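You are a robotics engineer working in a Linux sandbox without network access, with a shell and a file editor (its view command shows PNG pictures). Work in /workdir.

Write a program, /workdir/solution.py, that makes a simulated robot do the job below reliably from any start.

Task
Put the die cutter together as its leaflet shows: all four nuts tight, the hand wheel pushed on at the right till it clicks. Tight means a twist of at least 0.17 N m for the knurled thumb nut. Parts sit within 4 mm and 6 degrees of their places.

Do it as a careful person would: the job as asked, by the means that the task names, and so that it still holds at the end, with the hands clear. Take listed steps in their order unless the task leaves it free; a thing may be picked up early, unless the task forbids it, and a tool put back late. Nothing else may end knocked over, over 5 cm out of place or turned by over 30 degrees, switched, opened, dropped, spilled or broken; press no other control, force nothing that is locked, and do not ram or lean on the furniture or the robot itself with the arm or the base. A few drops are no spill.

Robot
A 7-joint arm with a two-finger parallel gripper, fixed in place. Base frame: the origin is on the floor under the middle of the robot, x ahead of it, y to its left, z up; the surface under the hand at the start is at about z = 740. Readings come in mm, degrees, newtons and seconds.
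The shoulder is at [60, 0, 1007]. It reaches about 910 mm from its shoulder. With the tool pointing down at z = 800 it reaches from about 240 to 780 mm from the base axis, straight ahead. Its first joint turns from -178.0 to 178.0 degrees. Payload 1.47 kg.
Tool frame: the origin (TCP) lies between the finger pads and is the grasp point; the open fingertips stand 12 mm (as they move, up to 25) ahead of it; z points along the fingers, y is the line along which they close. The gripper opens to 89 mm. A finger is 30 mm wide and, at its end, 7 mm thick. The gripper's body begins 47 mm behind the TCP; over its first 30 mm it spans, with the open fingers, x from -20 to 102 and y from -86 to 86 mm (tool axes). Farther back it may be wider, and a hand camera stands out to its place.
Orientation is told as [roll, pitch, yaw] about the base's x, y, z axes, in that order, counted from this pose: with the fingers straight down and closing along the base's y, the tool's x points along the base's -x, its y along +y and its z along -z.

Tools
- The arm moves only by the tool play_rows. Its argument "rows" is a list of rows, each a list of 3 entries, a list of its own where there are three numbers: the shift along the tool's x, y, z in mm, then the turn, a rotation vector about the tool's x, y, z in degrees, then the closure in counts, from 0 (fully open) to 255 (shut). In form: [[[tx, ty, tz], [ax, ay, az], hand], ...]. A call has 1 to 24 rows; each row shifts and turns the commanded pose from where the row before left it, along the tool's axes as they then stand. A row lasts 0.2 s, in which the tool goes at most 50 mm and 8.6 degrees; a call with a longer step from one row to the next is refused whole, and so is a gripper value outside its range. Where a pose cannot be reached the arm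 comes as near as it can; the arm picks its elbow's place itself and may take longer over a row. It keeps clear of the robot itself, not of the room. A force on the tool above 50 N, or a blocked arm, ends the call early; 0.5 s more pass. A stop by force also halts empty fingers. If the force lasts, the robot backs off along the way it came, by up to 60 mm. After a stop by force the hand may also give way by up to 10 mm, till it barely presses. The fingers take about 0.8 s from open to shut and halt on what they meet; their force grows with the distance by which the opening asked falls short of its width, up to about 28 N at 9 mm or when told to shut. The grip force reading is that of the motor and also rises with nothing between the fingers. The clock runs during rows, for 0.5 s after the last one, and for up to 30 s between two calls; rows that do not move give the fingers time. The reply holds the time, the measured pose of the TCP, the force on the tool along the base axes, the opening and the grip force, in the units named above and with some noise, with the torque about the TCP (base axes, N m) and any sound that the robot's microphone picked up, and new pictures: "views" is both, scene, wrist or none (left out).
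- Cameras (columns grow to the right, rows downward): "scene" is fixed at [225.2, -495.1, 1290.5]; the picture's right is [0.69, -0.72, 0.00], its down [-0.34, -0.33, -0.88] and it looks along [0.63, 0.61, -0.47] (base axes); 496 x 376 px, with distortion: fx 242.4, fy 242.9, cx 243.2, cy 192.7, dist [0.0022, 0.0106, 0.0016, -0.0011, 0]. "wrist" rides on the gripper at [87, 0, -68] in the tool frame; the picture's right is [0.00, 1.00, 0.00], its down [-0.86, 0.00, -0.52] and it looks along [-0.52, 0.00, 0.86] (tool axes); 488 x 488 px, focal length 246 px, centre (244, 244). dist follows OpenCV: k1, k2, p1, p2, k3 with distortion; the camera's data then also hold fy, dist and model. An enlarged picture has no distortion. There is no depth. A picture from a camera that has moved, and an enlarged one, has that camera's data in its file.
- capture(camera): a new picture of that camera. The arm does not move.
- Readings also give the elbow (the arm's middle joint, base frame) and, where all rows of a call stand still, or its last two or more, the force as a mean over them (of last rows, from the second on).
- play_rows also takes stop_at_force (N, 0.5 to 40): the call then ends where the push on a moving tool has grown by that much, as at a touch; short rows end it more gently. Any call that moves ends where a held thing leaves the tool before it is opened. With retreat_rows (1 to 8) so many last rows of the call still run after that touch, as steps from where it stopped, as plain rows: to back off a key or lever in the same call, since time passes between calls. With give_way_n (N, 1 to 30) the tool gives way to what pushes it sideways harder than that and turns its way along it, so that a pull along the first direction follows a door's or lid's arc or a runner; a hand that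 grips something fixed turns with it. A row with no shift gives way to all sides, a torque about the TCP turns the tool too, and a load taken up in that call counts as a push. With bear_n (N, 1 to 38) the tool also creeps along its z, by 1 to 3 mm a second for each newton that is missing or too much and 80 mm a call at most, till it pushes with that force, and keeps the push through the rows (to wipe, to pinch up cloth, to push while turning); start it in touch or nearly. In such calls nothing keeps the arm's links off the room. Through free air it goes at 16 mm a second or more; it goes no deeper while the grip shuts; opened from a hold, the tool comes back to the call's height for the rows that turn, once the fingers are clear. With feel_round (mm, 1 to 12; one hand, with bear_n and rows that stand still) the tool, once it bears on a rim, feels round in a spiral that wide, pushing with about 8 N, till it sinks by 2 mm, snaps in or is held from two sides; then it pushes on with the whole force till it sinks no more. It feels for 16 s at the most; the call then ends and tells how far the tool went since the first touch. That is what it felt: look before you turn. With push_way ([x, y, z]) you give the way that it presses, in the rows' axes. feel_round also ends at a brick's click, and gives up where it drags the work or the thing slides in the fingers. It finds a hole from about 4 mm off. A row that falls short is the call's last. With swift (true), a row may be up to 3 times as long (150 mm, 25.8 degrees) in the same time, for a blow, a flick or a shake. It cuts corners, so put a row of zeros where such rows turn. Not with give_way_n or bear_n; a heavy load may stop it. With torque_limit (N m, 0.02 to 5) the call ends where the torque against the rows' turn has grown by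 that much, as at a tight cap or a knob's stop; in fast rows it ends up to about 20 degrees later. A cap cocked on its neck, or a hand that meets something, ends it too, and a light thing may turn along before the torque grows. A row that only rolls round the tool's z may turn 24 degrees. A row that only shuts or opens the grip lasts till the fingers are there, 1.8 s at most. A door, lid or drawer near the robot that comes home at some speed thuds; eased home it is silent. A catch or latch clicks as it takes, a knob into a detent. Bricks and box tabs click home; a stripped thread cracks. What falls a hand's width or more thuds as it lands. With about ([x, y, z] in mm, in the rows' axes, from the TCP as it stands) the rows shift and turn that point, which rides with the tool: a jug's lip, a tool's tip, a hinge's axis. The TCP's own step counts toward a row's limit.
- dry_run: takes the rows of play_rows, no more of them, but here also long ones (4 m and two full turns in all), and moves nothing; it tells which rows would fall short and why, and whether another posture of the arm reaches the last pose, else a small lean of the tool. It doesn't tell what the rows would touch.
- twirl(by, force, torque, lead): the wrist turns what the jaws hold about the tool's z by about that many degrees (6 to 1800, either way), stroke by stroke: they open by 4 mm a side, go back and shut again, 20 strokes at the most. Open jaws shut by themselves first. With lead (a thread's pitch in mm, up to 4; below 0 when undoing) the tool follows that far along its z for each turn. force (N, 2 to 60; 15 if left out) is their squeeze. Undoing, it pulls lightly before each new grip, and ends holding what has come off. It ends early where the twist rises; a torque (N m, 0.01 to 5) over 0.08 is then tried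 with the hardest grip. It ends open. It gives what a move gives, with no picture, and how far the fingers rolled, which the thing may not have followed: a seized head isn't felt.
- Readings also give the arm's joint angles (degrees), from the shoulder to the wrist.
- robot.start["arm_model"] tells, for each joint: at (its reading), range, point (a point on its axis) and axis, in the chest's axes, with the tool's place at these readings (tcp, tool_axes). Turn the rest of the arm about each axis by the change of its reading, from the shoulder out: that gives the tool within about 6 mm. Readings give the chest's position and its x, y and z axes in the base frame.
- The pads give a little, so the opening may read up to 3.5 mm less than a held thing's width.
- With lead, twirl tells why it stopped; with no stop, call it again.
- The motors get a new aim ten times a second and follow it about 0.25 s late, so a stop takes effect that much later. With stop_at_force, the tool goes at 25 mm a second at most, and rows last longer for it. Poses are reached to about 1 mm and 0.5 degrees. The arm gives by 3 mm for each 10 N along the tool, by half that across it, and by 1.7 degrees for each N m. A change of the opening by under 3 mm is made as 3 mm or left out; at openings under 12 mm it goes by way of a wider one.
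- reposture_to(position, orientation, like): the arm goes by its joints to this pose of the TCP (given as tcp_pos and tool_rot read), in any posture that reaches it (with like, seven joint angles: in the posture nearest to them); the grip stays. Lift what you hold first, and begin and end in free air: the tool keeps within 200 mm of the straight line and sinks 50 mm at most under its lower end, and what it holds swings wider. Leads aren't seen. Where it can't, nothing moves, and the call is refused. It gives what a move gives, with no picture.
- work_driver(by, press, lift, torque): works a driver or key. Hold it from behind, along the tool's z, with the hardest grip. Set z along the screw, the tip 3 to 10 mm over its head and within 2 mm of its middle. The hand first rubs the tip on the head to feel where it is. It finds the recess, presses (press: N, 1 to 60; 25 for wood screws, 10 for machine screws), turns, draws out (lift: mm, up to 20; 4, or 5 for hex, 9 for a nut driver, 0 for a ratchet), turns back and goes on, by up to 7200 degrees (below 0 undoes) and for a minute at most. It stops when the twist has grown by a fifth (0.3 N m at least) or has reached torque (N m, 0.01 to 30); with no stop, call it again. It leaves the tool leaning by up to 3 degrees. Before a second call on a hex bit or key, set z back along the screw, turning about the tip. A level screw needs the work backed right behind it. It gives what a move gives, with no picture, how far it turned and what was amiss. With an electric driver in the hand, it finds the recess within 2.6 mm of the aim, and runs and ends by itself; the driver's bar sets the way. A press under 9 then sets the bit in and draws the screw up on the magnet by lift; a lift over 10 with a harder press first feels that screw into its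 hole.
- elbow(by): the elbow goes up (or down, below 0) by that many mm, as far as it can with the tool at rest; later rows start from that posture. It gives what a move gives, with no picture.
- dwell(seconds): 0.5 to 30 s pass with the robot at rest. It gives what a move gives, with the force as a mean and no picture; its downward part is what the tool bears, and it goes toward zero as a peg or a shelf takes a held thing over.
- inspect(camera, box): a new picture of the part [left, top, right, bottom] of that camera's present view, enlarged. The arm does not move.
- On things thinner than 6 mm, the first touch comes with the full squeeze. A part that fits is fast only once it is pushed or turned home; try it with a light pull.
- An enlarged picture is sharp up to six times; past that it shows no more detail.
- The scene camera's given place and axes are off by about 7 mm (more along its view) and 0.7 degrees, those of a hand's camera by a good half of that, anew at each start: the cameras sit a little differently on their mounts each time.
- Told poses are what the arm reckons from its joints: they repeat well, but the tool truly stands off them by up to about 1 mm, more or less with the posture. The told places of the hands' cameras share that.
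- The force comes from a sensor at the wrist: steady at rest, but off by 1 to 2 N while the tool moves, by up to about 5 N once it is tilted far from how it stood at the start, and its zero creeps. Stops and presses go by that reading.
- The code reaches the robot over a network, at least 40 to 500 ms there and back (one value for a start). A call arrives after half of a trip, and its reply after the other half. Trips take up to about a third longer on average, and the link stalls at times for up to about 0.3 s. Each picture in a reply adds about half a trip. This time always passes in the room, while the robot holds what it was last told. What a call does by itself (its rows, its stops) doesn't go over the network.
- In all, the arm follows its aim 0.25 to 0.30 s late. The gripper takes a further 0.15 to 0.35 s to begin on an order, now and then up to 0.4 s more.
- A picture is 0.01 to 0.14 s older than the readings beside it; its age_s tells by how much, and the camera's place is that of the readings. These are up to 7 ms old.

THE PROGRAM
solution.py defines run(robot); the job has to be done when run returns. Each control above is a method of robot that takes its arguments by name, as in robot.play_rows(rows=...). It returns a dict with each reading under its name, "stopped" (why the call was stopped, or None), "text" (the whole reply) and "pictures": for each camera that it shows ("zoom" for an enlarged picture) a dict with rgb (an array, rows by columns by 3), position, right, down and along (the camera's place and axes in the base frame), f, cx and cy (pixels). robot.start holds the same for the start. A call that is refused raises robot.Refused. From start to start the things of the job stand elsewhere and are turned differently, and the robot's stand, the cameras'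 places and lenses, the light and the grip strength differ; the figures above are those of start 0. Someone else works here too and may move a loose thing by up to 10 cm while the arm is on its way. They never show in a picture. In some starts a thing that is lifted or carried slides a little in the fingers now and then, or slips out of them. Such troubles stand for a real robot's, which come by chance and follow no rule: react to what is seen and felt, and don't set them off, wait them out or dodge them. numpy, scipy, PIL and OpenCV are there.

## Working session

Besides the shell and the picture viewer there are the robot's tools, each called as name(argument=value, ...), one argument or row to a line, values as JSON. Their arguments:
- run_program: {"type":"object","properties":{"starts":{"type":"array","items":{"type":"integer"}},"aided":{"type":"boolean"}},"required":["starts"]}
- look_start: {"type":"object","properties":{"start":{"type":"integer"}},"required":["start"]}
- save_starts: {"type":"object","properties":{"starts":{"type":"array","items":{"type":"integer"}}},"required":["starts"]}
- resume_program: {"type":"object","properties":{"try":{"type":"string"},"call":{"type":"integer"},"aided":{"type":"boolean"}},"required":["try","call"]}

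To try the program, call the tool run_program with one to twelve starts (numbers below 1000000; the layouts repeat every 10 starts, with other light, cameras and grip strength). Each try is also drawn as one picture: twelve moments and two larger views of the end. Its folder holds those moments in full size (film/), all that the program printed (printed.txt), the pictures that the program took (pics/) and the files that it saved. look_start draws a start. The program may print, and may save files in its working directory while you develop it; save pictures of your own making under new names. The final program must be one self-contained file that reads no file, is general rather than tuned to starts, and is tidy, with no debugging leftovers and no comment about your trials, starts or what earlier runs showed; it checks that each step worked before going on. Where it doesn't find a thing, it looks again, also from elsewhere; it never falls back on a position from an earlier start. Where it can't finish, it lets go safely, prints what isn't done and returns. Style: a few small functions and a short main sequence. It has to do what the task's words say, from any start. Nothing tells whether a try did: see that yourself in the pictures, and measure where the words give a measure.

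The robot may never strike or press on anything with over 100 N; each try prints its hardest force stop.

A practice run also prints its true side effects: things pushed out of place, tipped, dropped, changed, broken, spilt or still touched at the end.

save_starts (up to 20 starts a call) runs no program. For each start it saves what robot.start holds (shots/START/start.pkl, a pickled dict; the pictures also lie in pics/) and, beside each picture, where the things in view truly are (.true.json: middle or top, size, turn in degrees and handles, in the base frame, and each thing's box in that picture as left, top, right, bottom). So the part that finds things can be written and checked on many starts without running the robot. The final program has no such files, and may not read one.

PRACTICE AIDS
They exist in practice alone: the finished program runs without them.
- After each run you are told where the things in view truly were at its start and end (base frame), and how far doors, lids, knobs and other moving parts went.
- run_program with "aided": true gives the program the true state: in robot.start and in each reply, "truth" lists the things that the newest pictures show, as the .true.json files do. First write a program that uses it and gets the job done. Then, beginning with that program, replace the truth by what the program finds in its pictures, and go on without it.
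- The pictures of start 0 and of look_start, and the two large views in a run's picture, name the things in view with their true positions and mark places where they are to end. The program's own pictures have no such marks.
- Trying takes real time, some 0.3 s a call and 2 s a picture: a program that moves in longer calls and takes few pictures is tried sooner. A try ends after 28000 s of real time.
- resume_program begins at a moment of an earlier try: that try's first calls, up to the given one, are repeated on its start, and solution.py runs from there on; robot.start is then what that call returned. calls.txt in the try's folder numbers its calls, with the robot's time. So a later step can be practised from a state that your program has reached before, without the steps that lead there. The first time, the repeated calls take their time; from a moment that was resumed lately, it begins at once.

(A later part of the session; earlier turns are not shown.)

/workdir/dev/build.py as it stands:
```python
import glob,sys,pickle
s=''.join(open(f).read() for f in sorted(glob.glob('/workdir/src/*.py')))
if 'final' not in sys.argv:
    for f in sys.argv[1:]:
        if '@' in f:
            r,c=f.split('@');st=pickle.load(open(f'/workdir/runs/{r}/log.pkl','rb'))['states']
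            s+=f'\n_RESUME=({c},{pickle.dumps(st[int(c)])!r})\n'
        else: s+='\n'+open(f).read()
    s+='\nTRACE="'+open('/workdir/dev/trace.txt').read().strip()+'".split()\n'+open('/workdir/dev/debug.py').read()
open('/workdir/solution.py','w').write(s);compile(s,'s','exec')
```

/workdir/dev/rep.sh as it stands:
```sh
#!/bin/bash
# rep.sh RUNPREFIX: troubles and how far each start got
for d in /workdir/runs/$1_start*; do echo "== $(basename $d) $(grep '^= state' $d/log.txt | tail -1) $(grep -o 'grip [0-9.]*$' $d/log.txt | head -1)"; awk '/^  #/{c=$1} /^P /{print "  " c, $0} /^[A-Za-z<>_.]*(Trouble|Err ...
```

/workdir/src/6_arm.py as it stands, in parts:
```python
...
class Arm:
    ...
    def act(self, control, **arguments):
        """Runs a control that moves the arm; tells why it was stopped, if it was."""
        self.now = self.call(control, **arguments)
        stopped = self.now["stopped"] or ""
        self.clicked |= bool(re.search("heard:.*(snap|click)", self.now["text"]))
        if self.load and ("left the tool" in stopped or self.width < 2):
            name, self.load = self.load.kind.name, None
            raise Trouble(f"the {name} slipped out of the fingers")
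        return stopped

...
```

run_program(
  starts=[106,107,108,109,110,112],
  aided=true,
)

```text
start 106: the program ran to its end; ended at 3570 s after 1685 calls; force stops 0; side effects: dc nut1 on the floor; picture: runs/023_start106/film.png
truly, at the start (base frame, mm): tall bearing block middle [683.0, 73.0, 763.0], turned 135.0 degrees; tall bearing block middle [693.0, 184.0, 763.0], turned 53.0 degrees; short bearing block middle [382.0, 283.0, 758.0], turned -93.0 degrees; short bearing block middle [369.0, 414.0, 758.0], turned 50.0 degrees; bearing cap middle [459.0, 381.0, 746.0], turned -107.0 degrees; bearing cap middle [464.0, 611.0, 746.0], turned 136.0 degrees; cutting plate middle [700.0, 321.0, 759.0], turned -89.0 degrees; top bridge middle [679.0, 514.0, 761.0], turned -77.0 degrees; black drive roller middle [677.0, -78.0, 762.0], turned -2.0 degrees; steel top roller middle [742.0, -73.0, 762.0], turned -2.0 degrees; hand wheel middle [605.0, -78.0, 775.0], turned -74.0 degrees; knurled thumb nut middle [399.0, 71.0, 747.0], turned -76.0 degrees; knurled thumb nut middle [563.0, -2.0, 755.0], turned 105.0 degrees; knurled thumb nut middle [407.0, -18.0, 747.0], turned 20.0 degrees; knurled thumb nut middle [451.0, -166.0, 747.0], turned -15.0 degrees; wide parts board middle [639.0, 395.0, 748.0], turned -89.0 degrees
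truly, at the end (base frame, mm): tall bearing block middle [564.0, 89.0, 775.0], turned 90.0 degrees; short bearing block middle [565.0, 171.0, 816.0], turned -90.0 degrees; short bearing block middle [565.0, 89.0, 816.0], turned -90.0 degrees; bearing cap middle [565.0, 88.0, 841.0], turned -90.0 degrees; bearing cap middle [565.0, 171.0, 841.0], turned 89.0 degrees; cutting plate middle [565.0, 131.0, 809.0], turned -90.0 degrees; top bridge middle [565.0, 130.0, 860.0], turned -90.0 degrees; hand wheel middle [604.0, -78.0, 775.0], turned -74.0 degrees; knurled thumb nut middle [592.0, 171.0, 859.0], turned -172.0 degrees; knurled thumb nut middle [538.0, 89.0, 859.0], turned -71.0 degrees; knurled thumb nut middle [592.0, 89.0, 859.0], turned -80.0 degrees; narrow parts board middle [642.0, -79.0, 745.0], turned -92.0 degrees; title plaque middle [559.0, -285.0, 752.0], turned -90.0 degrees; snap button middle [518.0, -320.0, 752.0], turned 90.0 degrees; spine strip middle [660.0, -275.0, 758.0], turned -90.0 degrees

start 107: the program ran to its end; ended at 3107 s after 1410 calls; force stops 0; side effects: dc mid0 was dropped, not set down; dc roller was dropped, not set down; dc drive was dropped, not set down; picture: runs/023_start107/film.png
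truly, at the start (base frame, mm): tall bearing block middle [409.0, 130.0, 763.0], turned -56.0 degrees; tall bearing block middle [493.0, -133.0, 763.0], turned 56.0 degrees; short bearing block middle [769.0, -11.0, 758.0], turned -80.0 degrees; short bearing block middle [384.0, 304.0, 758.0], turned -28.0 degrees; bearing cap middle [602.0, 362.0, 754.0], turned -71.0 degrees; bearing cap middle [490.0, 140.0, 746.0], turned 145.0 degrees; cutting plate middle [752.0, 178.0, 759.0], turned -87.0 degrees; top bridge middle [812.0, 325.0, 761.0], turned -144.0 degrees; black drive roller middle [705.0, -268.0, 762.0], turned 0.0 degrees; steel top roller middle [770.0, -261.0, 762.0], turned 0.0 degrees; hand wheel middle [633.0, -270.0, 775.0], turned -73.0 degrees; knurled thumb nut middle [495.0, -29.0, 747.0], turned 94.0 degrees; knurled thumb nut middle [363.0, -131.0, 747.0], turned 129.0 degrees; knurled thumb nut middle [424.0, -166.0, 747.0], turned 138.0 degrees; knurled thumb nut middle [508.0, -287.0, 747.0], turned -71.0 degrees
truly, at the end (base frame, mm): tall bearing block middle [615.0, 20.0, 775.0], turned -90.0 degrees; short bearing block middle [615.0, 22.0, 816.0], turned 90.0 degrees; short bearing block middle [615.0, -60.0, 816.0], turned -90.0 degrees; bearing cap middle [615.0, 21.0, 841.0], turned -90.0 degrees; cutting plate middle [616.0, -20.0, 809.0], turned -90.0 degrees; top bridge middle [614.0, -20.0, 860.0], turned 90.0 degrees; black drive roller middle [615.0, -26.0, 792.0], turned -180.0 degrees; steel top roller middle [615.0, -20.0, 829.0], turned 0.0 degrees; knurled thumb nut middle [588.0, -61.0, 859.0], turned -86.0 degrees; knurled thumb nut middle [588.0, 21.0, 859.0], turned 157.0 degrees; knurled thumb nut middle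 [642.0, -61.0, 859.0], turned 111.0 degrees; knurled thumb nut middle [642.0, 21.0, 859.0], turned -29.0 degrees

start 108: the program ran to its end; ended at 3177 s after 1312 calls; force stops 0; side effects: none; picture: runs/023_start108/film.png
truly, at the start (base frame, mm): tall bearing block middle [445.0, 262.0, 763.0], turned -162.0 degrees; tall bearing block middle [745.0, 25.0, 763.0], turned -10.0 degrees; short bearing block middle [514.0, 352.0, 766.0], turned -164.0 degrees; short bearing block middle [666.0, 106.0, 758.0], turned 159.0 degrees; bearing cap middle [726.0, 449.0, 754.0], turned 143.0 degrees; bearing cap middle [604.0, 505.0, 746.0], turned 67.0 degrees; cutting plate middle [695.0, 244.0, 759.0], turned -88.0 degrees; top bridge middle [784.0, 347.0, 759.0], turned -87.0 degrees; black drive roller middle [659.0, -172.0, 762.0], turned 0.0 degrees; steel top roller middle [724.0, -165.0, 762.0], turned 0.0 degrees; hand wheel middle [587.0, -175.0, 775.0], turned -72.0 degrees; knurled thumb nut middle [463.0, 20.0, 747.0], turned 90.0 degrees; knurled thumb nut middle [502.0, -102.0, 755.0], turned -82.0 degrees; knurled thumb nut middle [376.0, -105.0, 747.0], turned -90.0 degrees; knurled thumb nut middle [441.0, -218.0, 747.0], turned -148.0 degrees; wide parts board middle [632.0, 316.0, 748.0], turned -88.0 degrees
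truly, at the end (base frame, mm): tall bearing block middle [565.0, -12.0, 775.0], turned 90.0 degrees; tall bearing block middle [565.0, 71.0, 775.0], turned -90.0 degrees; short bearing block middle [565.0, 72.0, 816.0], turned 90.0 degrees; short bearing block middle [565.0, -12.0, 816.0], turned 90.0 degrees; bearing cap middle [565.0, -11.0, 841.0], turned -90.0 degrees; bearing cap middle [564.0, 71.0, 841.0], turned 90.0 degrees; cutting plate middle [565.0, 30.0, 809.0], turned -91.0 degrees; top bridge middle [566.0, 30.0, 860.0], turned 90.0 degrees; black drive roller middle [565.0, 25.0, 792.0], turned 180.0 degrees; steel top roller middle [565.0, 31.0, 829.0], turned 0.0 degrees; hand wheel middle [564.0, -36.0, 792.0], turned 179.0 degrees; knurled thumb nut middle [592.0, -11.0, 859.0], turned 162.0 degrees; knurled thumb nut middle [592.0, 71.0, 859.0], turned -73.0 degrees; knurled thumb nut middle [538.0, 71.0, 859.0], turned -109.0 degrees; knurled thumb nut middle [538.0, -11.0, 859.0], turned 146.0 degrees; narrow parts board middle [625.0, -176.0, 745.0], turned -90.0 degrees

start 109: the program ran to its end; ended at 1632 s after 924 calls; force stops 0; side effects: pressed on cutter base with the arm or base; picture: runs/023_start109/film.png
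truly, at the start (base frame, mm): tall bearing block middle [706.0, 149.0, 763.0], turned 83.0 degrees; tall bearing block middle [680.0, 23.0, 763.0], turned 175.0 degrees; short bearing block middle [619.0, 182.0, 764.0], turned -22.0 degrees; short bearing block middle [445.0, 179.0, 758.0], turned 11.0 degrees; bearing cap middle [651.0, 424.0, 754.0], turned -172.0 degrees; bearing cap middle [749.0, 372.0, 754.0], turned 138.0 degrees; cutting plate middle [684.0, 267.0, 759.0], turned -90.0 degrees; top bridge middle [605.0, 548.0, 753.0], turned -56.0 degrees; black drive roller middle [673.0, -124.0, 762.0], turned -1.0 degrees; steel top roller middle [738.0, -118.0, 762.0], turned -1.0 degrees; hand wheel middle [601.0, -126.0, 775.0], turned -73.0 degrees; knurled thumb nut middle [362.0, 4.0, 747.0], turned 79.0 degrees; knurled thumb nut middle [532.0, -103.0, 755.0], turned 89.0 degrees; knurled thumb nut middle [465.0, -83.0, 747.0], turned 120.0 degrees; knurled thumb nut middle [448.0, -129.0, 747.0], turned -24.0 degrees; wide parts board middle [624.0, 342.0, 748.0], turned -90.0 degrees
truly, at the end (base frame, mm): tall bearing block middle [566.0, 39.0, 775.0], turned 90.0 degrees; short bearing block middle [775.0, 140.0, 747.0], turned 49.0 degrees; short bearing block middle [565.0, 122.0, 816.0], turned 90.0 degrees; bearing cap middle [651.0, 424.0, 754.0], turned -172.0 degrees; bearing cap middle [749.0, 372.0, 754.0], turned 138.0 degrees; cutting plate middle [565.0, 80.0, 809.0], turned -90.0 degrees; top bridge middle [605.0, 548.0, 753.0], turned -56.0 degrees; black drive roller middle [565.0, 73.0, 792.0], turned 0.0 degrees; steel top roller middle [738.0, -118.0, 762.0], turned -1.0 degrees; hand wheel middle [601.0, -126.0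, 775.0], turned -73.0 degrees; knurled thumb nut middle [362.0, 4.0, 747.0], turned 79.0 degrees; knurled thumb nut middle [532.0, -103.0, 755.0], turned 89.0 degrees; knurled thumb nut middle [465.0, -83.0, 747.0], turned 120.0 degrees; knurled thumb nut middle [448.0, -129.0, 747.0], turned -24.0 degrees; narrow parts board middle [638.0, -126.0, 745.0], turned -91.0 degrees; title plaque middle [559.0, -335.0, 752.0], turned -90.0 degrees

start 110: the program ran to its end; ended at 2591 s after 1153 calls; force stops 0; side effects: none; picture: runs/023_start110/film.png
truly, at the start (base frame, mm): tall bearing block middle [717.0, 44.0, 763.0], turned 137.0 degrees; tall bearing block middle [707.0, -41.0, 763.0], turned -48.0 degrees; short bearing block middle [582.0, 503.0, 758.0], turned 83.0 degrees; short bearing block middle [391.0, 95.0, 758.0], turned -34.0 degrees; bearing cap middle [641.0, 382.0, 754.0], turned 143.0 degrees; bearing cap middle [342.0, 358.0, 746.0], turned -148.0 degrees; cutting plate middle [701.0, 204.0, 759.0], turned -89.0 degrees; top bridge middle [748.0, 298.0, 761.0], turned -175.0 degrees; black drive roller middle [667.0, -180.0, 762.0], turned -1.0 degrees; steel top roller middle [732.0, -174.0, 762.0], turned -1.0 degrees; hand wheel middle [595.0, -182.0, 775.0], turned -73.0 degrees; knurled thumb nut middle [398.0, 3.0, 747.0], turned -134.0 degrees; knurled thumb nut middle [421.0, -127.0, 747.0], turned -94.0 degrees; knurled thumb nut middle [525.0, -202.0, 755.0], turned 89.0 degrees; knurled thumb nut middle [462.0, -156.0, 747.0], turned -12.0 degrees; narrow parts board middle [632.0, -182.0, 745.0], turned -91.0 degrees
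truly, at the end (base frame, mm): tall bearing block middle [564.0, 72.0, 775.0], turned 89.0 degrees; tall bearing block middle [564.0, -11.0, 775.0], turned -90.0 degrees; short bearing block middle [565.0, 71.0, 816.0], turned 90.0 degrees; short bearing block middle [565.0, -11.0, 816.0], turned -90.0 degrees; bearing cap middle [565.0, 71.0, 841.0], turned 89.0 degrees; bearing cap middle [565.0, -11.0, 841.0], turned 90.0 degrees; cutting plate middle [565.0, 30.0, 809.0], turned -90.0 degrees; top bridge middle [565.0, 31.0, 860.0], turned -90.0 degrees; black drive roller middle [564.0, 24.0, 792.0], turned 0.0 degrees; hand wheel middle [564.0, -36.0, 792.0], turned 180.0 degrees; knurled thumb nut middle [538.0, 71.0, 859.0], turned 125.0 degrees; knurled thumb nut middle [592.0, 71.0, 859.0], turned -118.0 degrees; knurled thumb nut middle [592.0, -11.0, 859.0], turned -30.0 degrees; knurled thumb nut middle [538.0, -11.0, 859.0], turned -119.0 degrees; narrow parts board middle [631.0, -182.0, 745.0], turned -91.0 degrees; wide parts board middle [640.0, 278.0, 748.0], turned -89.0 degrees

start 112: the program ran to its end; ended at 3085 s after 1473 calls; force stops 0; side effects: none; picture: runs/023_start112/film.png
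truly, at the start (base frame, mm): tall bearing block middle [487.0, -2.0, 763.0], turned 15.0 degrees; tall bearing block middle [650.0, -9.0, 753.0], turned -84.0 degrees; short bearing block middle [613.0, 529.0, 758.0], turned -94.0 degrees; short bearing block middle [630.0, 185.0, 751.0], turned -90.0 degrees; bearing cap middle [739.0, 94.0, 746.0], turned -170.0 degrees; bearing cap middle [464.0, 119.0, 746.0], turned -48.0 degrees; cutting plate middle [729.0, 270.0, 759.0], turned -90.0 degrees; top bridge middle [780.0, 379.0, 761.0], turned -147.0 degrees; black drive roller middle [709.0, -123.0, 762.0], turned 0.0 degrees; steel top roller middle [774.0, -115.0, 762.0], turned 0.0 degrees; hand wheel middle [637.0, -125.0, 775.0], turned -72.0 degrees; knurled thumb nut middle [545.0, -21.0, 747.0], turned 147.0 degrees; knurled thumb nut middle [483.0, -137.0, 747.0], turned 165.0 degrees; knurled thumb nut middle [447.0, -200.0, 747.0], turned -172.0 degrees; knurled thumb nut middle [529.0, -250.0, 747.0], turned -1.0 degrees
truly, at the end (base frame, mm): tall bearing block middle [616.0, 121.0, 775.0], turned 90.0 degrees; tall bearing block middle [615.0, 39.0, 775.0], turned -90.0 degrees; short bearing block middle [616.0, 121.0, 816.0], turned -90.0 degrees; short bearing block middle [615.0, 39.0, 816.0], turned -91.0 degrees; bearing cap middle [615.0, 39.0, 841.0], turned 90.0 degrees; bearing cap middle [615.0, 121.0, 841.0], turned 90.0 degrees; cutting plate middle [615.0, 78.0, 809.0], turned -89.0 degrees; top bridge middle [615.0, 80.0, 860.0], turned -91.0 degrees; black drive roller middle [615.0, 74.0, 792.0], turned 0.0 degrees; steel top roller middle [615.0, 80.0, 829.0], turned -1.0 degrees; hand wheel middle [615.0, 14.0,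 792.0], turned 0.0 degrees; knurled thumb nut middle [588.0, 39.0, 859.0], turned -144.0 degrees; knurled thumb nut middle [588.0, 121.0, 859.0], turned 119.0 degrees; knurled thumb nut middle [642.0, 39.0, 859.0], turned 129.0 degrees; knurled thumb nut middle [642.0, 121.0, 859.0], turned 81.0 degrees; narrow parts board middle [674.0, -125.0, 745.0], turned -90.0 degrees
```

```bash
cd /workdir; python dev/build.py final; bash dev/rep.sh 023 | sed -e 's/P Trying again: //' -e 's/ out of the fingers//'
```

```text
== 023_start106 = state 1684 13 grip 28.1
  #102 INJECTED table 0 step 0 tall block.
  #260 the tall block slipped.
  #290 INJECTED machine 0 step 2 drive roller.
  #476 the cap slipped.
  #625 the bridge slipped.
  #699 INJECTED machine 29 step 9 bridge.
  #840 INJECTED machine 29 step 11 nut.
  #1003 INJECTED table 0 step 12 nut.
  #1045 the nut slipped.
  #1313 the fingers missed the nut.
  #1683 P Giving up: the nut was not found. Not fitted: nut, hand wheel.
== 023_start107 = state 1409 15 grip 28.2
  #188 INJECTED table 0 step 2 drive roller.
  #418 INJECTED machine 81 step 4 short block.
  #459 the short block slipped.
  #648 INJECTED machine 69 step 6 steel roller.
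  #977 INJECTED table 0 step 11 nut.
  #1018 the nut slipped.
  #1305 INJECTED machine 60 step 14 hand wheel.
== 023_start108 = state 1311 15 grip 28.1
  #185 INJECTED machine 78 step 2 drive roller.
  #268 INJECTED machine 0 step 3 cutting plate.
  #376 INJECTED machine 15 step 6 steel roller.
  #524 INJECTED machine 77 step 7 cap.
  #708 INJECTED machine 63 step 8 cap.
  #853 INJECTED machine 5 step 9 bridge.
== 023_start109 = state 923 5 grip 27.6
  #267 INJECTED table 0 step 4 short block.
  #378 INJECTED machine 12 step 5 short block.
  #486 the hand did not get down to the short block.
  #536 the hand did not get down to the short block.
  #574 the hand did not get down to the short block.
  #612 the hand did not get down to the short block.
  #662 the hand did not get down to the short block.
  #700 the hand did not get down to the short block.
  #738 the hand did not get down to the short block.
  #788 the hand did not get down to the short block.
  #826 the hand did not get down to the short block.
  #864 the hand did not get down to the short block.
  #914 the hand did not get down to the short block.
  #922 P Giving up: the short block could not be fitted. Not fitted: short block, steel roller, cap, cap, bridge, nut, nut, nut, nut, hand w
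== 023_start110 = state 1152 15 grip 28.2
  #428 INJECTED machine 0 step 7 cap.
  #629 the nut slipped.
  #766 the nut slipped.
  #808 the nut slipped.
  #883 the fingers missed the nut.
  #1080 INJECTED machine 24 step 14 hand wheel.
== 023_start112 = state 1472 15 grip 27.6
  #244 INJECTED table 0 step 2 drive roller.
  #466 the short block slipped.
  #501 the short block is no longer where it was.
  #648 the short block is no longer where it was.
  #726 INJECTED machine 18 step 5 short block.
  #848 INJECTED machine 0 step 6 steel roller.
  #879 INJECTED machine 52 step 7 cap.
  #992 the cap slipped.
  #1167 INJECTED machine 0 step 9 bridge.
```

```bash
cd /workdir && ls && wc -l src/*.py solution.py && cat src/6_arm.py
```

```text
dev
pics
runs
shots
solution.py
src
start0
tmp
   181 src/1_geometry.py
    75 src/2_models.py
    92 src/3_kinds.py
   111 src/4_vision.py
   115 src/5_search.py
   171 src/6_arm.py
   176 src/7_bench.py
   166 src/8_plan.py
   306 src/9_job.py
  1393 solution.py
  2786 total


# ------------------------------------------------------------------ moving

SHOULDER = np.array([60.0, 0.0, 1007.0])
DOWN = turn("y", 180)
OVER_STUDS = 884.0  # how high a load is carried
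OVER_ALL = 910.0  # how high the empty fingers go, to clear a part that has fallen on the cutter


def azimuth(position):
    return np.degrees(np.arctan2(position[1] - SHOULDER[1], position[0] - SHOULDER[0]))


def polar(bearing, radius, z):
    return np.r_[SHOULDER[:2], z] + radius * turn("z", bearing)[:3, 0]


def tool_pose(position, yaw, lean=(0, 0, 0)):
    """The tool pointing down, turned by yaw and then leant by a rotation vector."""
    return nudge(np.r_[position, lean]) @ turn("z", yaw) @ DOWN


def tool_numbers(pose):
    """Position, yaw and lean of a tool pose, with a yaw that the last joint reaches without a jump."""
    lean = swing(-UP, pose[:3, 2])
    level = nudge(np.r_[0, 0, 0, -lean]) @ pose @ DOWN
    bearing = azimuth(pose[:3, 3])
    return np.r_[pose[:3, 3], (np.degrees(np.arctan2(level[1, 0], level[0, 0])) - bearing) % 360 + bearing, lean]


def overreach(pose):
    """By how much the wrist would have to stand too far from the shoulder."""
    way = SHOULDER - apply(pose, -247 * UP)
    along = way @ pose[:3, 2]
    return np.hypot(along, norm(way - along * pose[:3, 2]) - 76) - 636


def within_reach(pose):
    """The pose, drawn in toward the robot as far as needed."""
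    while overreach(pose) > 0:
        pose = shift(*2 * unit(SHOULDER[:2] - pose[:2, 3])) @ pose
    return pose


def reachable(pose):
    numbers = tool_numbers(pose)
    return (abs(numbers[3] - azimuth(numbers) - 180) < 160 - 0.7 * norm(numbers[4:]) and norm(numbers[4:]) < 62
            and overreach(pose) < 0 and overreach(shift(z=50) @ pose) < 0
            and norm(apply(pose, -247 * UP)[:2] - SHOULDER[:2]) > 220)


class Arm:
    """The robot, told in tool poses, with its camera and its load (a thing in the tool's frame)."""

    def __init__(self, robot):
        self.robot, self.now = robot, robot.start
        self.closure, self.offset, self.mount = 0, np.zeros(3), np.eye(4)
        self.load, self.clicked = None, False

    @property
    def pose(self):
        return frame(self.now["tcp_pos"] - self.offset) @ turn("xyz", self.now["tool_rot"]) @ DOWN

    @property
    def width(self):
        return self.now["width"]

    def call(self, control, **arguments):
        try:
            return getattr(self.robot, control)(**arguments)
        except self.robot.Refused as refusal:
            raise Trouble(f"the robot refused: {refusal}") from None

    def act(self, control, **arguments):
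        """Runs a control that moves the arm; tells why it was stopped, if it was."""
        self.now = self.call(control, **arguments)
        stopped = self.now["stopped"] or ""
        self.clicked |= bool(re.search("heard:.*(snap|click)", self.now["text"]))
        if self.load and ("left the tool" in stopped or self.width < 2):
            name, self.load = self.load.kind.name, None
            raise Trouble(f"the {name} slipped out of the fingers")
        return stopped

    def play(self, steps, **options):
        """Runs steps of (shift, turn); tells why they were stopped, if they were."""
        rows = [[list(map(float, step[:3])), list(map(float, step[3:])), self.closure] for step in steps]
        for first in range(0, len(rows), 24):
            stopped = self.act("play_rows", rows=rows[first:first + 24], views="none", **options)
            if stopped:
                return stopped

    def rest(self, rows=2):
        self.play(np.zeros((rows, 6)))

    def open_to(self, width):
        self.closure = int(np.clip(np.interp(width, (0, 8, 19, 40, 68, 88.8), (255, 230, 200, 140, 60, 0)), 0, 255))
        self.rest(1)

    def glide(self, goal, stride=40, **options):
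        """Goes straight to a pose, so many mm a row; tells why it was stopped, if it was."""
        start, end = tool_numbers(self.pose), tool_numbers(goal)
        count = int(max(norm((end - start)[:3]) / stride, norm((end - start)[3:]) / 7.5)) + 1
        stations = np.linspace(start, end, count + 1)[1:]
        path = [self.pose] + [within_reach(tool_pose(n[:3], n[3], n[4:])) for n in stations]
        return self.play([difference(a, b) for a, b in zip(path, path[1:])], **options)

    def move(self, goal, stride=40):
        """Goes to a pose through free air."""
        stopped = self.glide(goal, stride)
        if stopped:
            raise Trouble(f"a move was stopped: {stopped}")
        if norm(self.pose[:3, 3] - within_reach(goal)[:3, 3]) > 15:
            raise Trouble("the arm did not get where it was sent")

    def settle(self, goal):
        """Goes to a pose that is near, and once more if it ends far off."""
        for _ in range(3):
            if np.abs(difference(self.pose, goal)).max() < 0.8:
                return
            self.move(goal, 10)

    def hang(self, pose):
        """How far hand and load reach below the TCP in that pose."""
        points = hand_shape(round(self.width)).skin(999)
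        if self.load:
            points = np.vstack([points, apply(self.load.pose, self.load.kind.shape.skin())])
        return -(points @ pose[2, :3]).min()

    def travel(self, goal):
        """Goes to a pose over everything on the table, and slowly with a load."""
        floor, stride = (OVER_STUDS, 20) if self.load else (OVER_ALL, 40)
        height = floor + max(self.hang(self.pose), self.hang(goal))
        if self.pose[2, 3] < height - 3:
            self.move(shift(z=height - self.pose[2, 3]) @ self.pose, stride)
        bearing = azimuth(self.pose[:3, 3])
        if not self.load and abs(self.now["joint angles"][0] - bearing) > 30:
            yaw = tool_numbers(self.pose)[3]
            self.glide(tool_pose(polar(bearing, 400, 1000), yaw))
            self.reposture(bearing, yaw)
        if goal[2, 3] < height - 3:
            self.move(shift(z=height - goal[2, 3]) @ goal, stride)
        self.move(goal, stride)

    def reposture(self, bearing, yaw):
        """Stands the hand high over the table with the elbow straight up; it drifts aside in long moves."""
        with suppress(Trouble):
            self.act("reposture_to", position=polar(bearing, 400, 1000).tolist(), orientation=[0, 0, float(yaw)],
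                     like=np.array([bearing, 0, 0, 110, 0, 70, 180 - yaw + bearing], float).tolist())

    def look(self, centre=None, size=0):
        """A view of all that is before the camera, or an enlarged one of so many mm round a point."""
        self.rest(1)
        if centre is None:
            picture = self.call("capture", camera="wrist")["pictures"]["wrist"]
        else:
            local = apply(inv(self.pose @ CAMERA @ self.mount), centre)
            half = np.clip(123 * size / max(local[2], 1), 41, 244)
            middle = np.clip(244 + 246 * local[:2] / local[2], half, 488 - half)
            corners = np.r_[middle - half, middle + half].tolist()
            picture = self.call("inspect", camera="wrist", box=corners)["pictures"]["zoom"]
        view = View(picture, self.width, self.mount)
        self.offset = self.now["tcp_pos"] - (view.told @ inv(CAMERA))[:3, 3]
        return view

    def look_from(self, pose, centre=None, size=0):
        """Goes to a pose with the empty hand and looks, with the fingers out of the way."""
        self.travel(pose)
        if self.closure:
            self.open_to(89)
        return self.look(centre, size)
```

```bash
cd /workdir && cat src/8_plan.py
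```

```text
# ------------------------------------------------------------------ choosing how to take a part

ACROSS = {"x": turn("z", 90), "y": turn("z", 0), "z": turn("x", 90)}


class Grip:
    """A pose of the tool in a part's frame, and how deep the part then sits between the pads."""

    def __init__(self, kind, pinch, flip, lean, beyond, gap):
        middle, axis, self.width = pinch
        self.opening = min(round(self.width + 2 * gap), 88)
        self.pose = (frame(middle) @ ACROSS[axis] @ turn("z", flip) @ turn("y", lean) @ DOWN
                     @ shift(z=beyond - fingertip(self.width)))
        points = apply(inv(self.pose), kind.shape.skin(2.0))
        x, _, z = points[np.abs(np.abs(points[:, 1]) - self.width / 2) < 0.3].T
        self.bite = np.minimum(15 - np.abs(x), fingertip(self.width) - z).max(initial=0)
        self.fits = self.bite > 4 and hand_shape(self.opening).distance(points[::3]).min() > 2
        self.cost = 3 * (kind.pinches.index(pinch) - min(self.bite, 10) - gap)


@cache
def grips(kind, for_fitting):
    pinches, leans = (kind.pinches[:1], kind.leans) if for_fitting else (kind.pinches, range(-180, 180, 15))
    depths = (5, 3, 1.2) if for_fitting else (8, 6, 4, 2.5, 1.2, 0, -2, -5, -8)
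    every = [Grip(kind, *choice) for choice in product(pinches, (0, 180), leans, depths, (6.5, 3.5))]
    return [grip for grip in every if grip.fits]


def headroom(tool, width):
    """How far the hand stays above the table."""
    return apply(tool, hand_shape(round(width)).skin(999))[:, 2].min() - TABLE


def clearance(tool, widths, cloud):
    """The least gap between the hand, at those openings, and the cloud or the table, which it may come nearer to."""
    x, y, z = apply(inv(tool), cloud).T
    points = np.column_stack([x, y, z])[(np.abs(y) < 95) & (z < 30) & (np.abs(x) < np.where(z < -42, 120, 25))]
    return min(min(hand_shape(round(width)).distance(points).min(initial=5), headroom(tool, width) + 1)
               for width in widths)


def backed_off(tool, distance):
    """The tool drawn back along its pads, as steeply upward as that goes."""
    return shift(*distance * unit(UP - tool[2, 1] * tool[:3, 1])) @ tool


def has_room(part, grip, cloud):
    """Whether the hand can come down to that grip and shut."""
    tool = part @ grip.pose
    return (clearance(tool, (grip.width, grip.opening), cloud) > 1.5
            and all(clearance(backed_off(tool, distance), [grip.opening], cloud) > 1.5 for distance in (12, 30, 50)))


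def shortfall(tool, width, cloud):
    """How far above that pose the tool has to let go to keep off the cutter; None if that is too far."""
    return next((rise for rise in np.arange(0, 11, 0.5)
                 if clearance(shift(z=rise) @ tool, (width, width + 6), cloud) > 1.2), None)


def lean_of(tool):
    return angle(tool[:3, 2], -UP)


def twist(tool):
    """How far the last joint is turned from the middle of its range."""
    return abs(tool_numbers(tool)[3] - azimuth(tool[:3, 3]) - 180)


def is_handy(tool):
    """Whether the tool points more or less down, with the fingers more or less side by side."""
    return tool[2, 2] < -0.47 and abs(tool[2, 1]) < 0.65


def awkwardness(tool):
    return lean_of(tool) * (1 + lean_of(tool) / 60) + 120 * abs(tool[2, 1])


def pickups(bench, thing, for_fitting):
    """Reachable ways to take a thing, as (cost, grip, pose of the part that the grip refers to)."""
    for twin, grip in product(thing.kind.twins, grips(thing.kind, for_fitting)):
        tool = thing.pose @ twin @ grip.pose
        if is_handy(tool) and reachable(tool):
            failures = sum(np.abs(difference(tool, failed)).max() < 10 for failed in bench.failed_grips)
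            yield awkwardness(tool) + twist(tool) / 30 + grip.cost + 50 * failures, grip, thing.pose @ twin


def plan_fitting(bench, thing, seat):
    """A grip that takes the thing from where it lies straight to its seat, if there is one."""
    around, machine = bench.cloud(thing.place), bench.cloud(seat[:3, 3])
    options = [(cost + 2 * awkwardness(seat @ grip.pose) + twist(seat @ grip.pose) / 15, grip, part)
               for cost, grip, part in pickups(bench, thing, True) if reachable(seat @ grip.pose)]
    for _, grip, part in sorted(options, key=lambda option: option[0]):
        if has_room(part, grip, around) and shortfall(seat @ grip.pose, grip.width, machine) is not None:
            return grip, part, None


def free_spot(bench):
    """The roomiest place on the table within easy reach."""
    spots = grid(np.arange(360, 500, 10), np.arange(-200, 400, 10), [TABLE]).reshape(-1, 3)
    spots = spots[norm(spots[:, :2] - SHOULDER[:2], axis=1) < 480]
    return spots[KDTree(bench.cloud(spots.mean(0), 600)[:, :2]).query(spots[:, :2])[0].argmax()]


def settings(kind):
    """Ways to set a part down, the best first: at rest, or tipped so that it settles upright."""
    def settles(rest):
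        skin = apply(rest, kind.shape.skin())
        lever = skin[skin[:, 2].argmin()] - skin.mean(0)
        return lever[:2] @ unit(rest[:2, 2]) > -0.2 * lever[2]

    tipped = [turn(axis, degrees) for degrees in (25, 60) for axis in "xy"]
    rests = kind.rests + [rest for rest in tipped if kind.tilt(rest) > 20 and settles(rest)]
    return [kind.lying(rest, TABLE) for rest in sorted(rests, key=kind.tilt)]


def release(setting, grip):
    """What it costs to let go of a part in that setting, and the pose, raised as far as the hand needs."""
    tool = setting @ grip.pose
    rise = max(0, 1 - headroom(tool, grip.width)) if is_handy(tool) else np.inf
    return (awkwardness(tool) + 5 * rise, shift(z=rise) @ setting) if rise < 12 else None


def plan_transfer(bench, thing):
    """A grip and a place to put the thing down, as nearly upright as one move can get it."""
    kind, spot = thing.kind, free_spot(bench)
    around, there = bench.cloud(thing.place), bench.cloud(spot)
    picks = list(pickups(bench, thing, False))
    places = [shift(*spot[:2]) @ turn("z", azimuth(spot) + yaw + flip)
              for yaw in (0, 30, -30, 60, -60, 90) for flip in (0, 180)]
    for setting in settings(kind):
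        ends = {grip: release(setting, grip) for grip in grips(kind, False)}
        options = [(cost + ends[grip][0], grip, part) for cost, grip, part in picks if ends[grip]]
        for _, grip, part in sorted(options, key=lambda option: option[0]):
            if has_room(part, grip, around):
                for goal in [place @ ends[grip][1] for place in places]:
                    if reachable(goal @ grip.pose) and has_room(goal, grip, there):
                        return grip, part, goal


def plan_shove(bench, thing):
    """A pose of the shut fingers low beside the thing, and the shift that pushes it into the most room."""
    cloud, skin, options = bench.cloud(thing.place), apply(thing.pose, thing.kind.shape.skin()), []
    for yaw, side, depth in product(range(0, 360, 15), SIGNS, (4, 8, 14, 22)):
        across, along = (skin - thing.place).dot(turn("z", yaw)[:3, :2] * side).T
        front, way = np.abs(across) < 15, side * turn("z", yaw)[:3, 1]
        start = thing.place + way * (along[front].min() - 18)
        tool = tool_pose((*start[:2], skin[front, 2].max() - depth + fingertip(0)), yaw)
        path = [shift(*way * distance) @ tool for distance in (0, 20, 45)] + [backed_off(tool, 25)]
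        if all(reachable(pose) and clearance(pose, [0], cloud) > 1.5 for pose in path):
            gaps = thing.kind.shape.distance(apply(inv(thing.pose), cloud - 35 * way))
            options.append((np.maximum(15 - gaps, 0).sum() - 5 * depth, tool, shift(*45 * way)))
    if not options:
        raise Trouble(f"the {thing.kind.name} cannot be reached")
    return min(options, key=lambda option: option[0])[1:]


def plan_slide(bench, thing, seat):
    """A grip that has room both where the thing lies and at its seat close by."""
    cloud = bench.cloud(thing.place)
    for _, grip, part in sorted(pickups(bench, thing, False), key=lambda option: option[0]):
        goal = seat @ inv(thing.pose) @ part
        if reachable(goal @ grip.pose) and has_room(part, grip, cloud) and has_room(goal, grip, cloud):
            return grip, part, goal
    raise Trouble(f"the {thing.kind.name} cannot be put straight")
```

```bash
cd /workdir && cat src/9_job.py
```

```text
# ------------------------------------------------------------------ finding and taking a part

def span(kind):
    return norm(np.ptp(kind.shape.skin(), axis=0))


def views_of(arm, place, size, turns=(135, 225)):
    """Enlarged views of so many mm round a place, from several sides."""
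    poses = [tool_pose((*place[:2], OVER_ALL + 12), azimuth(place) + turned) @ shift(y=-45) for turned in turns]
    return [arm.look_from(within_reach(pose), place, size) for pose in poses]


def look_round(bench, last):
    """Looks for a thing round about the place where it was last known to be; gives the views too."""
    arm, kind = bench.arm, last.kind
    views = views_of(arm, np.r_[last.place[:2], TABLE + 50], 300, range(60, 301, 60))
    found = bench.search(last, views, 130, 40)
    if found.score < CERTAIN:
        found = by_score([found, bench.search_fallen(last, views, 100, 150)])[0]
    views += views_of(arm, found.place, span(kind) + 45)
    return bench.make_sure(found, views), views


def locate(bench, kind):
    """Finds a loose part of that kind: where it was last seen, round about there, or anywhere."""
    for aside in 5, -5, 9, -9:
        last = next((thing for thing in bench.loose if thing.kind is kind), Thing(kind, bench.base, 0))
        bench.loose = [thing for thing in bench.loose if thing is not last]
        if last.score:
            views = views_of(bench.arm, last.place, span(kind) + 45)
            found = bench.make_sure(bench.search(last, views, 24, 10), views)
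            if found.score > SURE:
                return found, views
            bench.ghosts.append(last)
        found, views = look_round(bench, last)
        if found.score > SURE:
            return found, views
        bench.take_stock(sweep(bench.arm, aside))
    raise Missing(f"the {kind.name} was not found")


def take(bench, thing, views, grip, part):
    """Takes hold of the thing with that grip, after a last look at it."""
    arm, kind = bench.arm, thing.kind
    arm.open_to(grip.opening)
    arm.travel(backed_off(part @ grip.pose, 50))
    view = arm.look(thing.place, span(kind) + 30)
    part = bench.refine(kind, part, views + [view], (2, 1.5, 1, 1)).pose
    if likeness([view], kind, part, bench.table, bench.machine()) < 0.5 * thing.score:
        raise Trouble(f"the {kind.name} is no longer where it was")
    tool = part @ grip.pose
    bench.failed_grips.append(tool)
    if not arm.glide(tool, 4, stop_at_force=8):
        arm.settle(tool)
    if np.abs(difference(arm.pose, tool)).max() > 3:
        arm.move(backed_off(tool, 50), 10)
        raise Trouble(f"the hand did not get down to the {kind.name}")
    arm.open_to(0)
    arm.rest()
    if not -4.5 < arm.width - grip.width < 2.5:
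        arm.open_to(grip.opening)
        arm.move(backed_off(tool, 50), 10)
        raise Trouble(f"the fingers missed the {kind.name}")
    arm.load = Thing(kind, inv(grip.pose))


def lift(bench):
    """Lifts what the hand has just taken off the table, or out from between the studs."""
    arm, kind, held = bench.arm, bench.arm.load.kind, bench.arm.pose @ bench.arm.load.pose
    among_studs = norm(held[:2, 3] - bench.base[:2, 3]) < 100
    rise = max(30, among_studs * (TABLE + STUD_TOP - kind.lowest(held)))
    if arm.glide(shift(z=rise) @ arm.pose, 5, stop_at_force=20):
        let_go(arm)
        raise Trouble(f"the {kind.name} did not come free")
    bench.failed_grips.pop()


def see_load(arm):
    """Looks how the load sits in the fingers: it can slide along the pads and swivel between them."""
    load, shape = arm.load, arm.load.kind.shape
    view = arm.look(apply(arm.pose, load.place), span(load.kind) + 15)
    tool, across = view.told @ inv(CAMERA), np.abs(load.pose[1, :3])
    spread, pads = np.r_[2 - 1.7 * across, 0.15 + 3 * across], shift(z=fingertip(arm.width) - 5)
    slips = [(0, 0, 0), (0, 5, 0), (0, 10, 0), (5, 2, 0), (-5, 2, 0), (0, 2, 8), (0, 2, -8), (0, 2, 18), (0, 2, -18)]
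    fits = [fit([view], shape, tool @ pads @ shift(x, 0, z) @ turn("y", swivel) @ inv(pads) @ load.pose, spread,
                (4, 3, 2, 1.5, 1, 0.7, 0.7)) for x, z, swivel in slips]
    scores = [support([view], shape, pose) for pose in fits]
    best = 0 if scores[0] > max(scores) - 0.04 else np.argmax(scores)
    arm.load = Thing(load.kind, inv(tool) @ fits[best], scores[best])
    return arm.load.pose


def let_go(arm):
    arm.load = None
    arm.open_to(min(arm.width + 7, 89))
    arm.rest()
    arm.move(backed_off(arm.pose, 40), 10)


def put_down(bench, goal):
    """Sets the load down on the table."""
    arm, kind = bench.arm, bench.arm.load.kind
    arm.travel(shift(z=50) @ goal @ inv(arm.load.pose))
    tool = goal @ inv(see_load(arm))
    if not arm.glide(shift(z=7) @ tool, 4, stop_at_force=5):
        arm.glide(shift(z=-2) @ tool, 1, stop_at_force=3)
    let_go(arm)
    bench.loose.insert(0, Thing(kind, goal))


def shove(bench, thing):
    """Pushes a thing that the fingers cannot get round toward where there is more room."""
    arm, (tool, push) = bench.arm, plan_shove(bench, thing)
    arm.open_to(0)
    arm.travel(backed_off(tool, 50))
    if not arm.glide(tool, 4, stop_at_force=5):
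        arm.glide(push @ tool, 3, stop_at_force=6)
    arm.move(shift(*-0.1 * push[:3, 3]) @ arm.pose, 10)
    arm.move(backed_off(arm.pose, 50), 10)
    bench.loose.insert(0, Thing(thing.kind, push @ thing.pose))


def fetch(bench, kind, place):
    """Gets a part into the hand, ready for its place, if need be by way of a free spot on the table."""
    for _ in range(6):
        thing, views = locate(bench, kind)
        plan = plan_fitting(bench, thing, bench.base @ place) or plan_transfer(bench, thing)
        if not plan:
            shove(bench, thing)
            continue
        grip, part, goal = plan
        take(bench, thing, views, grip, part)
        lift(bench)
        if goal is None:
            return
        put_down(bench, goal)
    raise Trouble(f"the {kind.name} could not be stood upright")


def free_hand(bench):
    """Sets down what the hand still holds."""
    arm = bench.arm
    if arm.load:
        spot, held = free_spot(bench), arm.pose @ arm.load.pose
        rest = turn("z", azimuth(spot) - azimuth(held[:3, 3])) @ frame(axes=held[:3, :3])
        put_down(bench, shift(*spot[:2]) @ arm.load.kind.lying(rest, TABLE))


# ------------------------------------------------------------------ fitting a part

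def line_up(bench, place, away):
    """Holds the load that far away from its place and looks at it and the base; gives the tool's goal."""
    arm = bench.arm
    arm.travel(away @ bench.base @ place @ inv(arm.load.pose))
    hold = see_load(arm)
    view = arm.look(apply(bench.base, 90 * UP), 170)
    others = bench.machine()[1:] + [(arm.load.kind.shape, arm.pose @ hold)]
    base = fit([view], BASE, bench.base, [0.4, 0.4, 0.1, 0.01, 0.01, 0.1], (2, 1.5, 1, 0.7), others)
    tool = base @ place @ inv(hold)
    if shortfall(tool, round(arm.width), bench.cloud(base[:3, 3])) is None:
        raise Trouble(f"the {arm.load.kind.name} sits askew in the fingers")
    return tool


def sink(arm, goal):
    """Slides the load down to a pose; tells whether it got there."""
    for _ in range(4):
        if arm.pose[2, 3] > goal[2, 3] + 6:
            arm.glide(shift(z=4) @ goal, 4, stop_at_force=12)
    if arm.pose[2, 3] < goal[2, 3] + 8:
        arm.glide(shift(z=-0.5) @ goal, 1, stop_at_force=6)
    return arm.pose[2, 3] < goal[2, 3] + 2.5


def lower_on(bench, place):
    """Lowers the load over or between the studs to its place."""
    arm, kind = bench.arm, bench.arm.load.kind
    entry = STUD_TOP - kind.lowest(place)
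    for attempt in range(4):
        tool = line_up(bench, place, shift(z=entry + 14))
        short = shortfall(tool, round(arm.width), bench.cloud(bench.base[:3, 3]))
        arm.settle(shift(z=entry + 3) @ tool)
        if arm.glide(shift(z=max(entry - 5, 0)) @ tool, 1, stop_at_force=4) and attempt:
            arm.play(np.zeros((2, 6)), bear_n=5, feel_round=3)
        if arm.pose[2, 3] < tool[2, 3] + entry - 2 and sink(arm, shift(z=short) @ tool):
            return let_go(arm)
        arm.move(shift(z=entry + 14) @ tool, 5)
    raise Trouble(f"the {kind.name} does not go down to its place")


def push_on(bench, place):
    """Pushes the wheel onto its shaft till it clicks."""
    arm, way = bench.arm, bench.base[:3, 1]
    out, arm.clicked = shift(*-21 * way), False
    for _ in range(3):
        tool = line_up(bench, place, shift(z=8) @ out)
        arm.settle(out @ tool)
        arm.glide(shift(*way) @ tool, 1, stop_at_force=5)
        if not arm.clicked:
            arm.play(np.zeros((2, 6)), bear_n=35, feel_round=3, push_way=(way @ arm.pose[:3, :3]).tolist())
        if arm.clicked:
            return let_go(arm)
        arm.move(out @ tool, 3)
    raise Trouble("the hand wheel does not click on")


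def sits(bench, kind, place):
    """Looks whether a part sits at that place on the base."""
    seat = bench.base @ place
    views = views_of(bench.arm, seat[:3, 3], span(kind) + 45)
    pose = fit(views, kind.shape, seat, [1, 1, 1, 3, 3, 3], (4, 3, 2, 1.5, 1, 1), bench.machine())
    return (likeness(views, kind, pose, bench.table, bench.machine()) > SURE
            and is_near(pose, seat, 3.5 if kind is NUT else 2.8))


def straighten_plate(bench):
    """Slides the plate, which lies loose between the rollers, back to its place if something has shifted it."""
    arm, rest, seat = bench.arm, bench.without(PLATE), bench.base @ dict(STEPS)[PLATE]
    for _ in range(5):
        views = views_of(arm, seat[:3, 3], 220, (90, 180, 270))
        guesses = [fit(views, PLATE.shape, seat @ shift(x) @ turn("z", yaw), FLAT, (10, 8, 6, 4, 3), rest.machine())
                   for x, yaw in product(range(-48, 49, 8), (-6, 0, 6))]
        plate = rest.best(PLATE, [seat, *guesses], views)
        if plate.score > SURE:
            if is_near(plate.pose, seat, 2.8):
                return
            with suppress(Trouble):
                grip, part, goal = plan_slide(rest, plate, seat)
                take(rest, plate, views, grip, part)
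                arm.glide(shift(z=0.5) @ goal @ grip.pose, 1, stop_at_force=15)
                let_go(arm)
    raise Trouble("the cutting plate is not at its place")


def fit_part(bench, kind, place):
    """Brings a part to its place, starting afresh where something goes wrong."""
    for attempt in range(12):
        try:
            free_hand(bench)
            if kind is SHORT and attempt % 3 == 2:
                straighten_plate(bench)
            fetch(bench, kind, place)
            (push_on if kind is WHEEL else lower_on)(bench, place)
        except Trouble as trouble:
            print(f"Trying again: {trouble}.")
        if not bench.arm.load:
            lost = Thing(kind, bench.arm.pose, 0)
            if sits(bench, kind, place):
                return
            bench.loose.insert(0, lost)
    raise Trouble(f"the {kind.name} could not be fitted")


def twirl(arm, degrees, torque, **options):
    """Turns the nut between the fingers; tells whether the twist rose to that torque."""
    return "torque asked" in arm.act("twirl", by=degrees, torque=torque, force=15, **options)


def tighten(bench, place):
    """Runs down a nut that was set on its stud, tightens it and tries the twist once more."""
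    arm, home = bench.arm, shift(z=-THREAD) @ place
    tcp = apply(bench.base @ home, 19.5 * UP)
    arm.open_to(34)
    arm.travel(tool_pose(tcp + 30 * UP, 180))
    for rise in 5, 2.5, 1, 1, 1, 1, 1:
        arm.move(tool_pose(tcp + rise * UP, tool_numbers(arm.pose)[3]), 5)
        if twirl(arm, 1800, 0.2, lead=1):
            twirl(arm, 90, 0.28)
            if twirl(arm, 60, 0.2):
                break
    else:
        raise Trouble("a nut does not get tight")
    if not sits(bench, NUT, home):
        raise Trouble("a nut is stuck above the bridge")
    return home


def assemble(bench):
    for kind, place in STEPS[len(bench.fitted):]:
        fit_part(bench, kind, place)
        if kind is NUT:
            place = tighten(bench, place)
        bench.fitted.append(Thing(kind, bench.base @ place))
    straighten_plate(bench)


def stand_clear(bench):
    """Sets down what the hand may still hold and takes it away from the work."""
    for _ in range(3):
        with suppress(Trouble):
            free_hand(bench)
            return bench.arm.travel(tool_pose(polar(0, 350, 1000), 180))


def run(robot):
    bench = Bench(Arm(robot))
    try:
        bench.arm.reposture(-30, 60)
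        bench.survey()
        assemble(bench)
    except (Trouble, Missing) as trouble:
        left = ", ".join(kind.name for kind, _ in STEPS[len(bench.fitted):])
        print(f"Giving up: {trouble}. Not fitted: {left or 'none'}.")
    stand_clear(bench)
```

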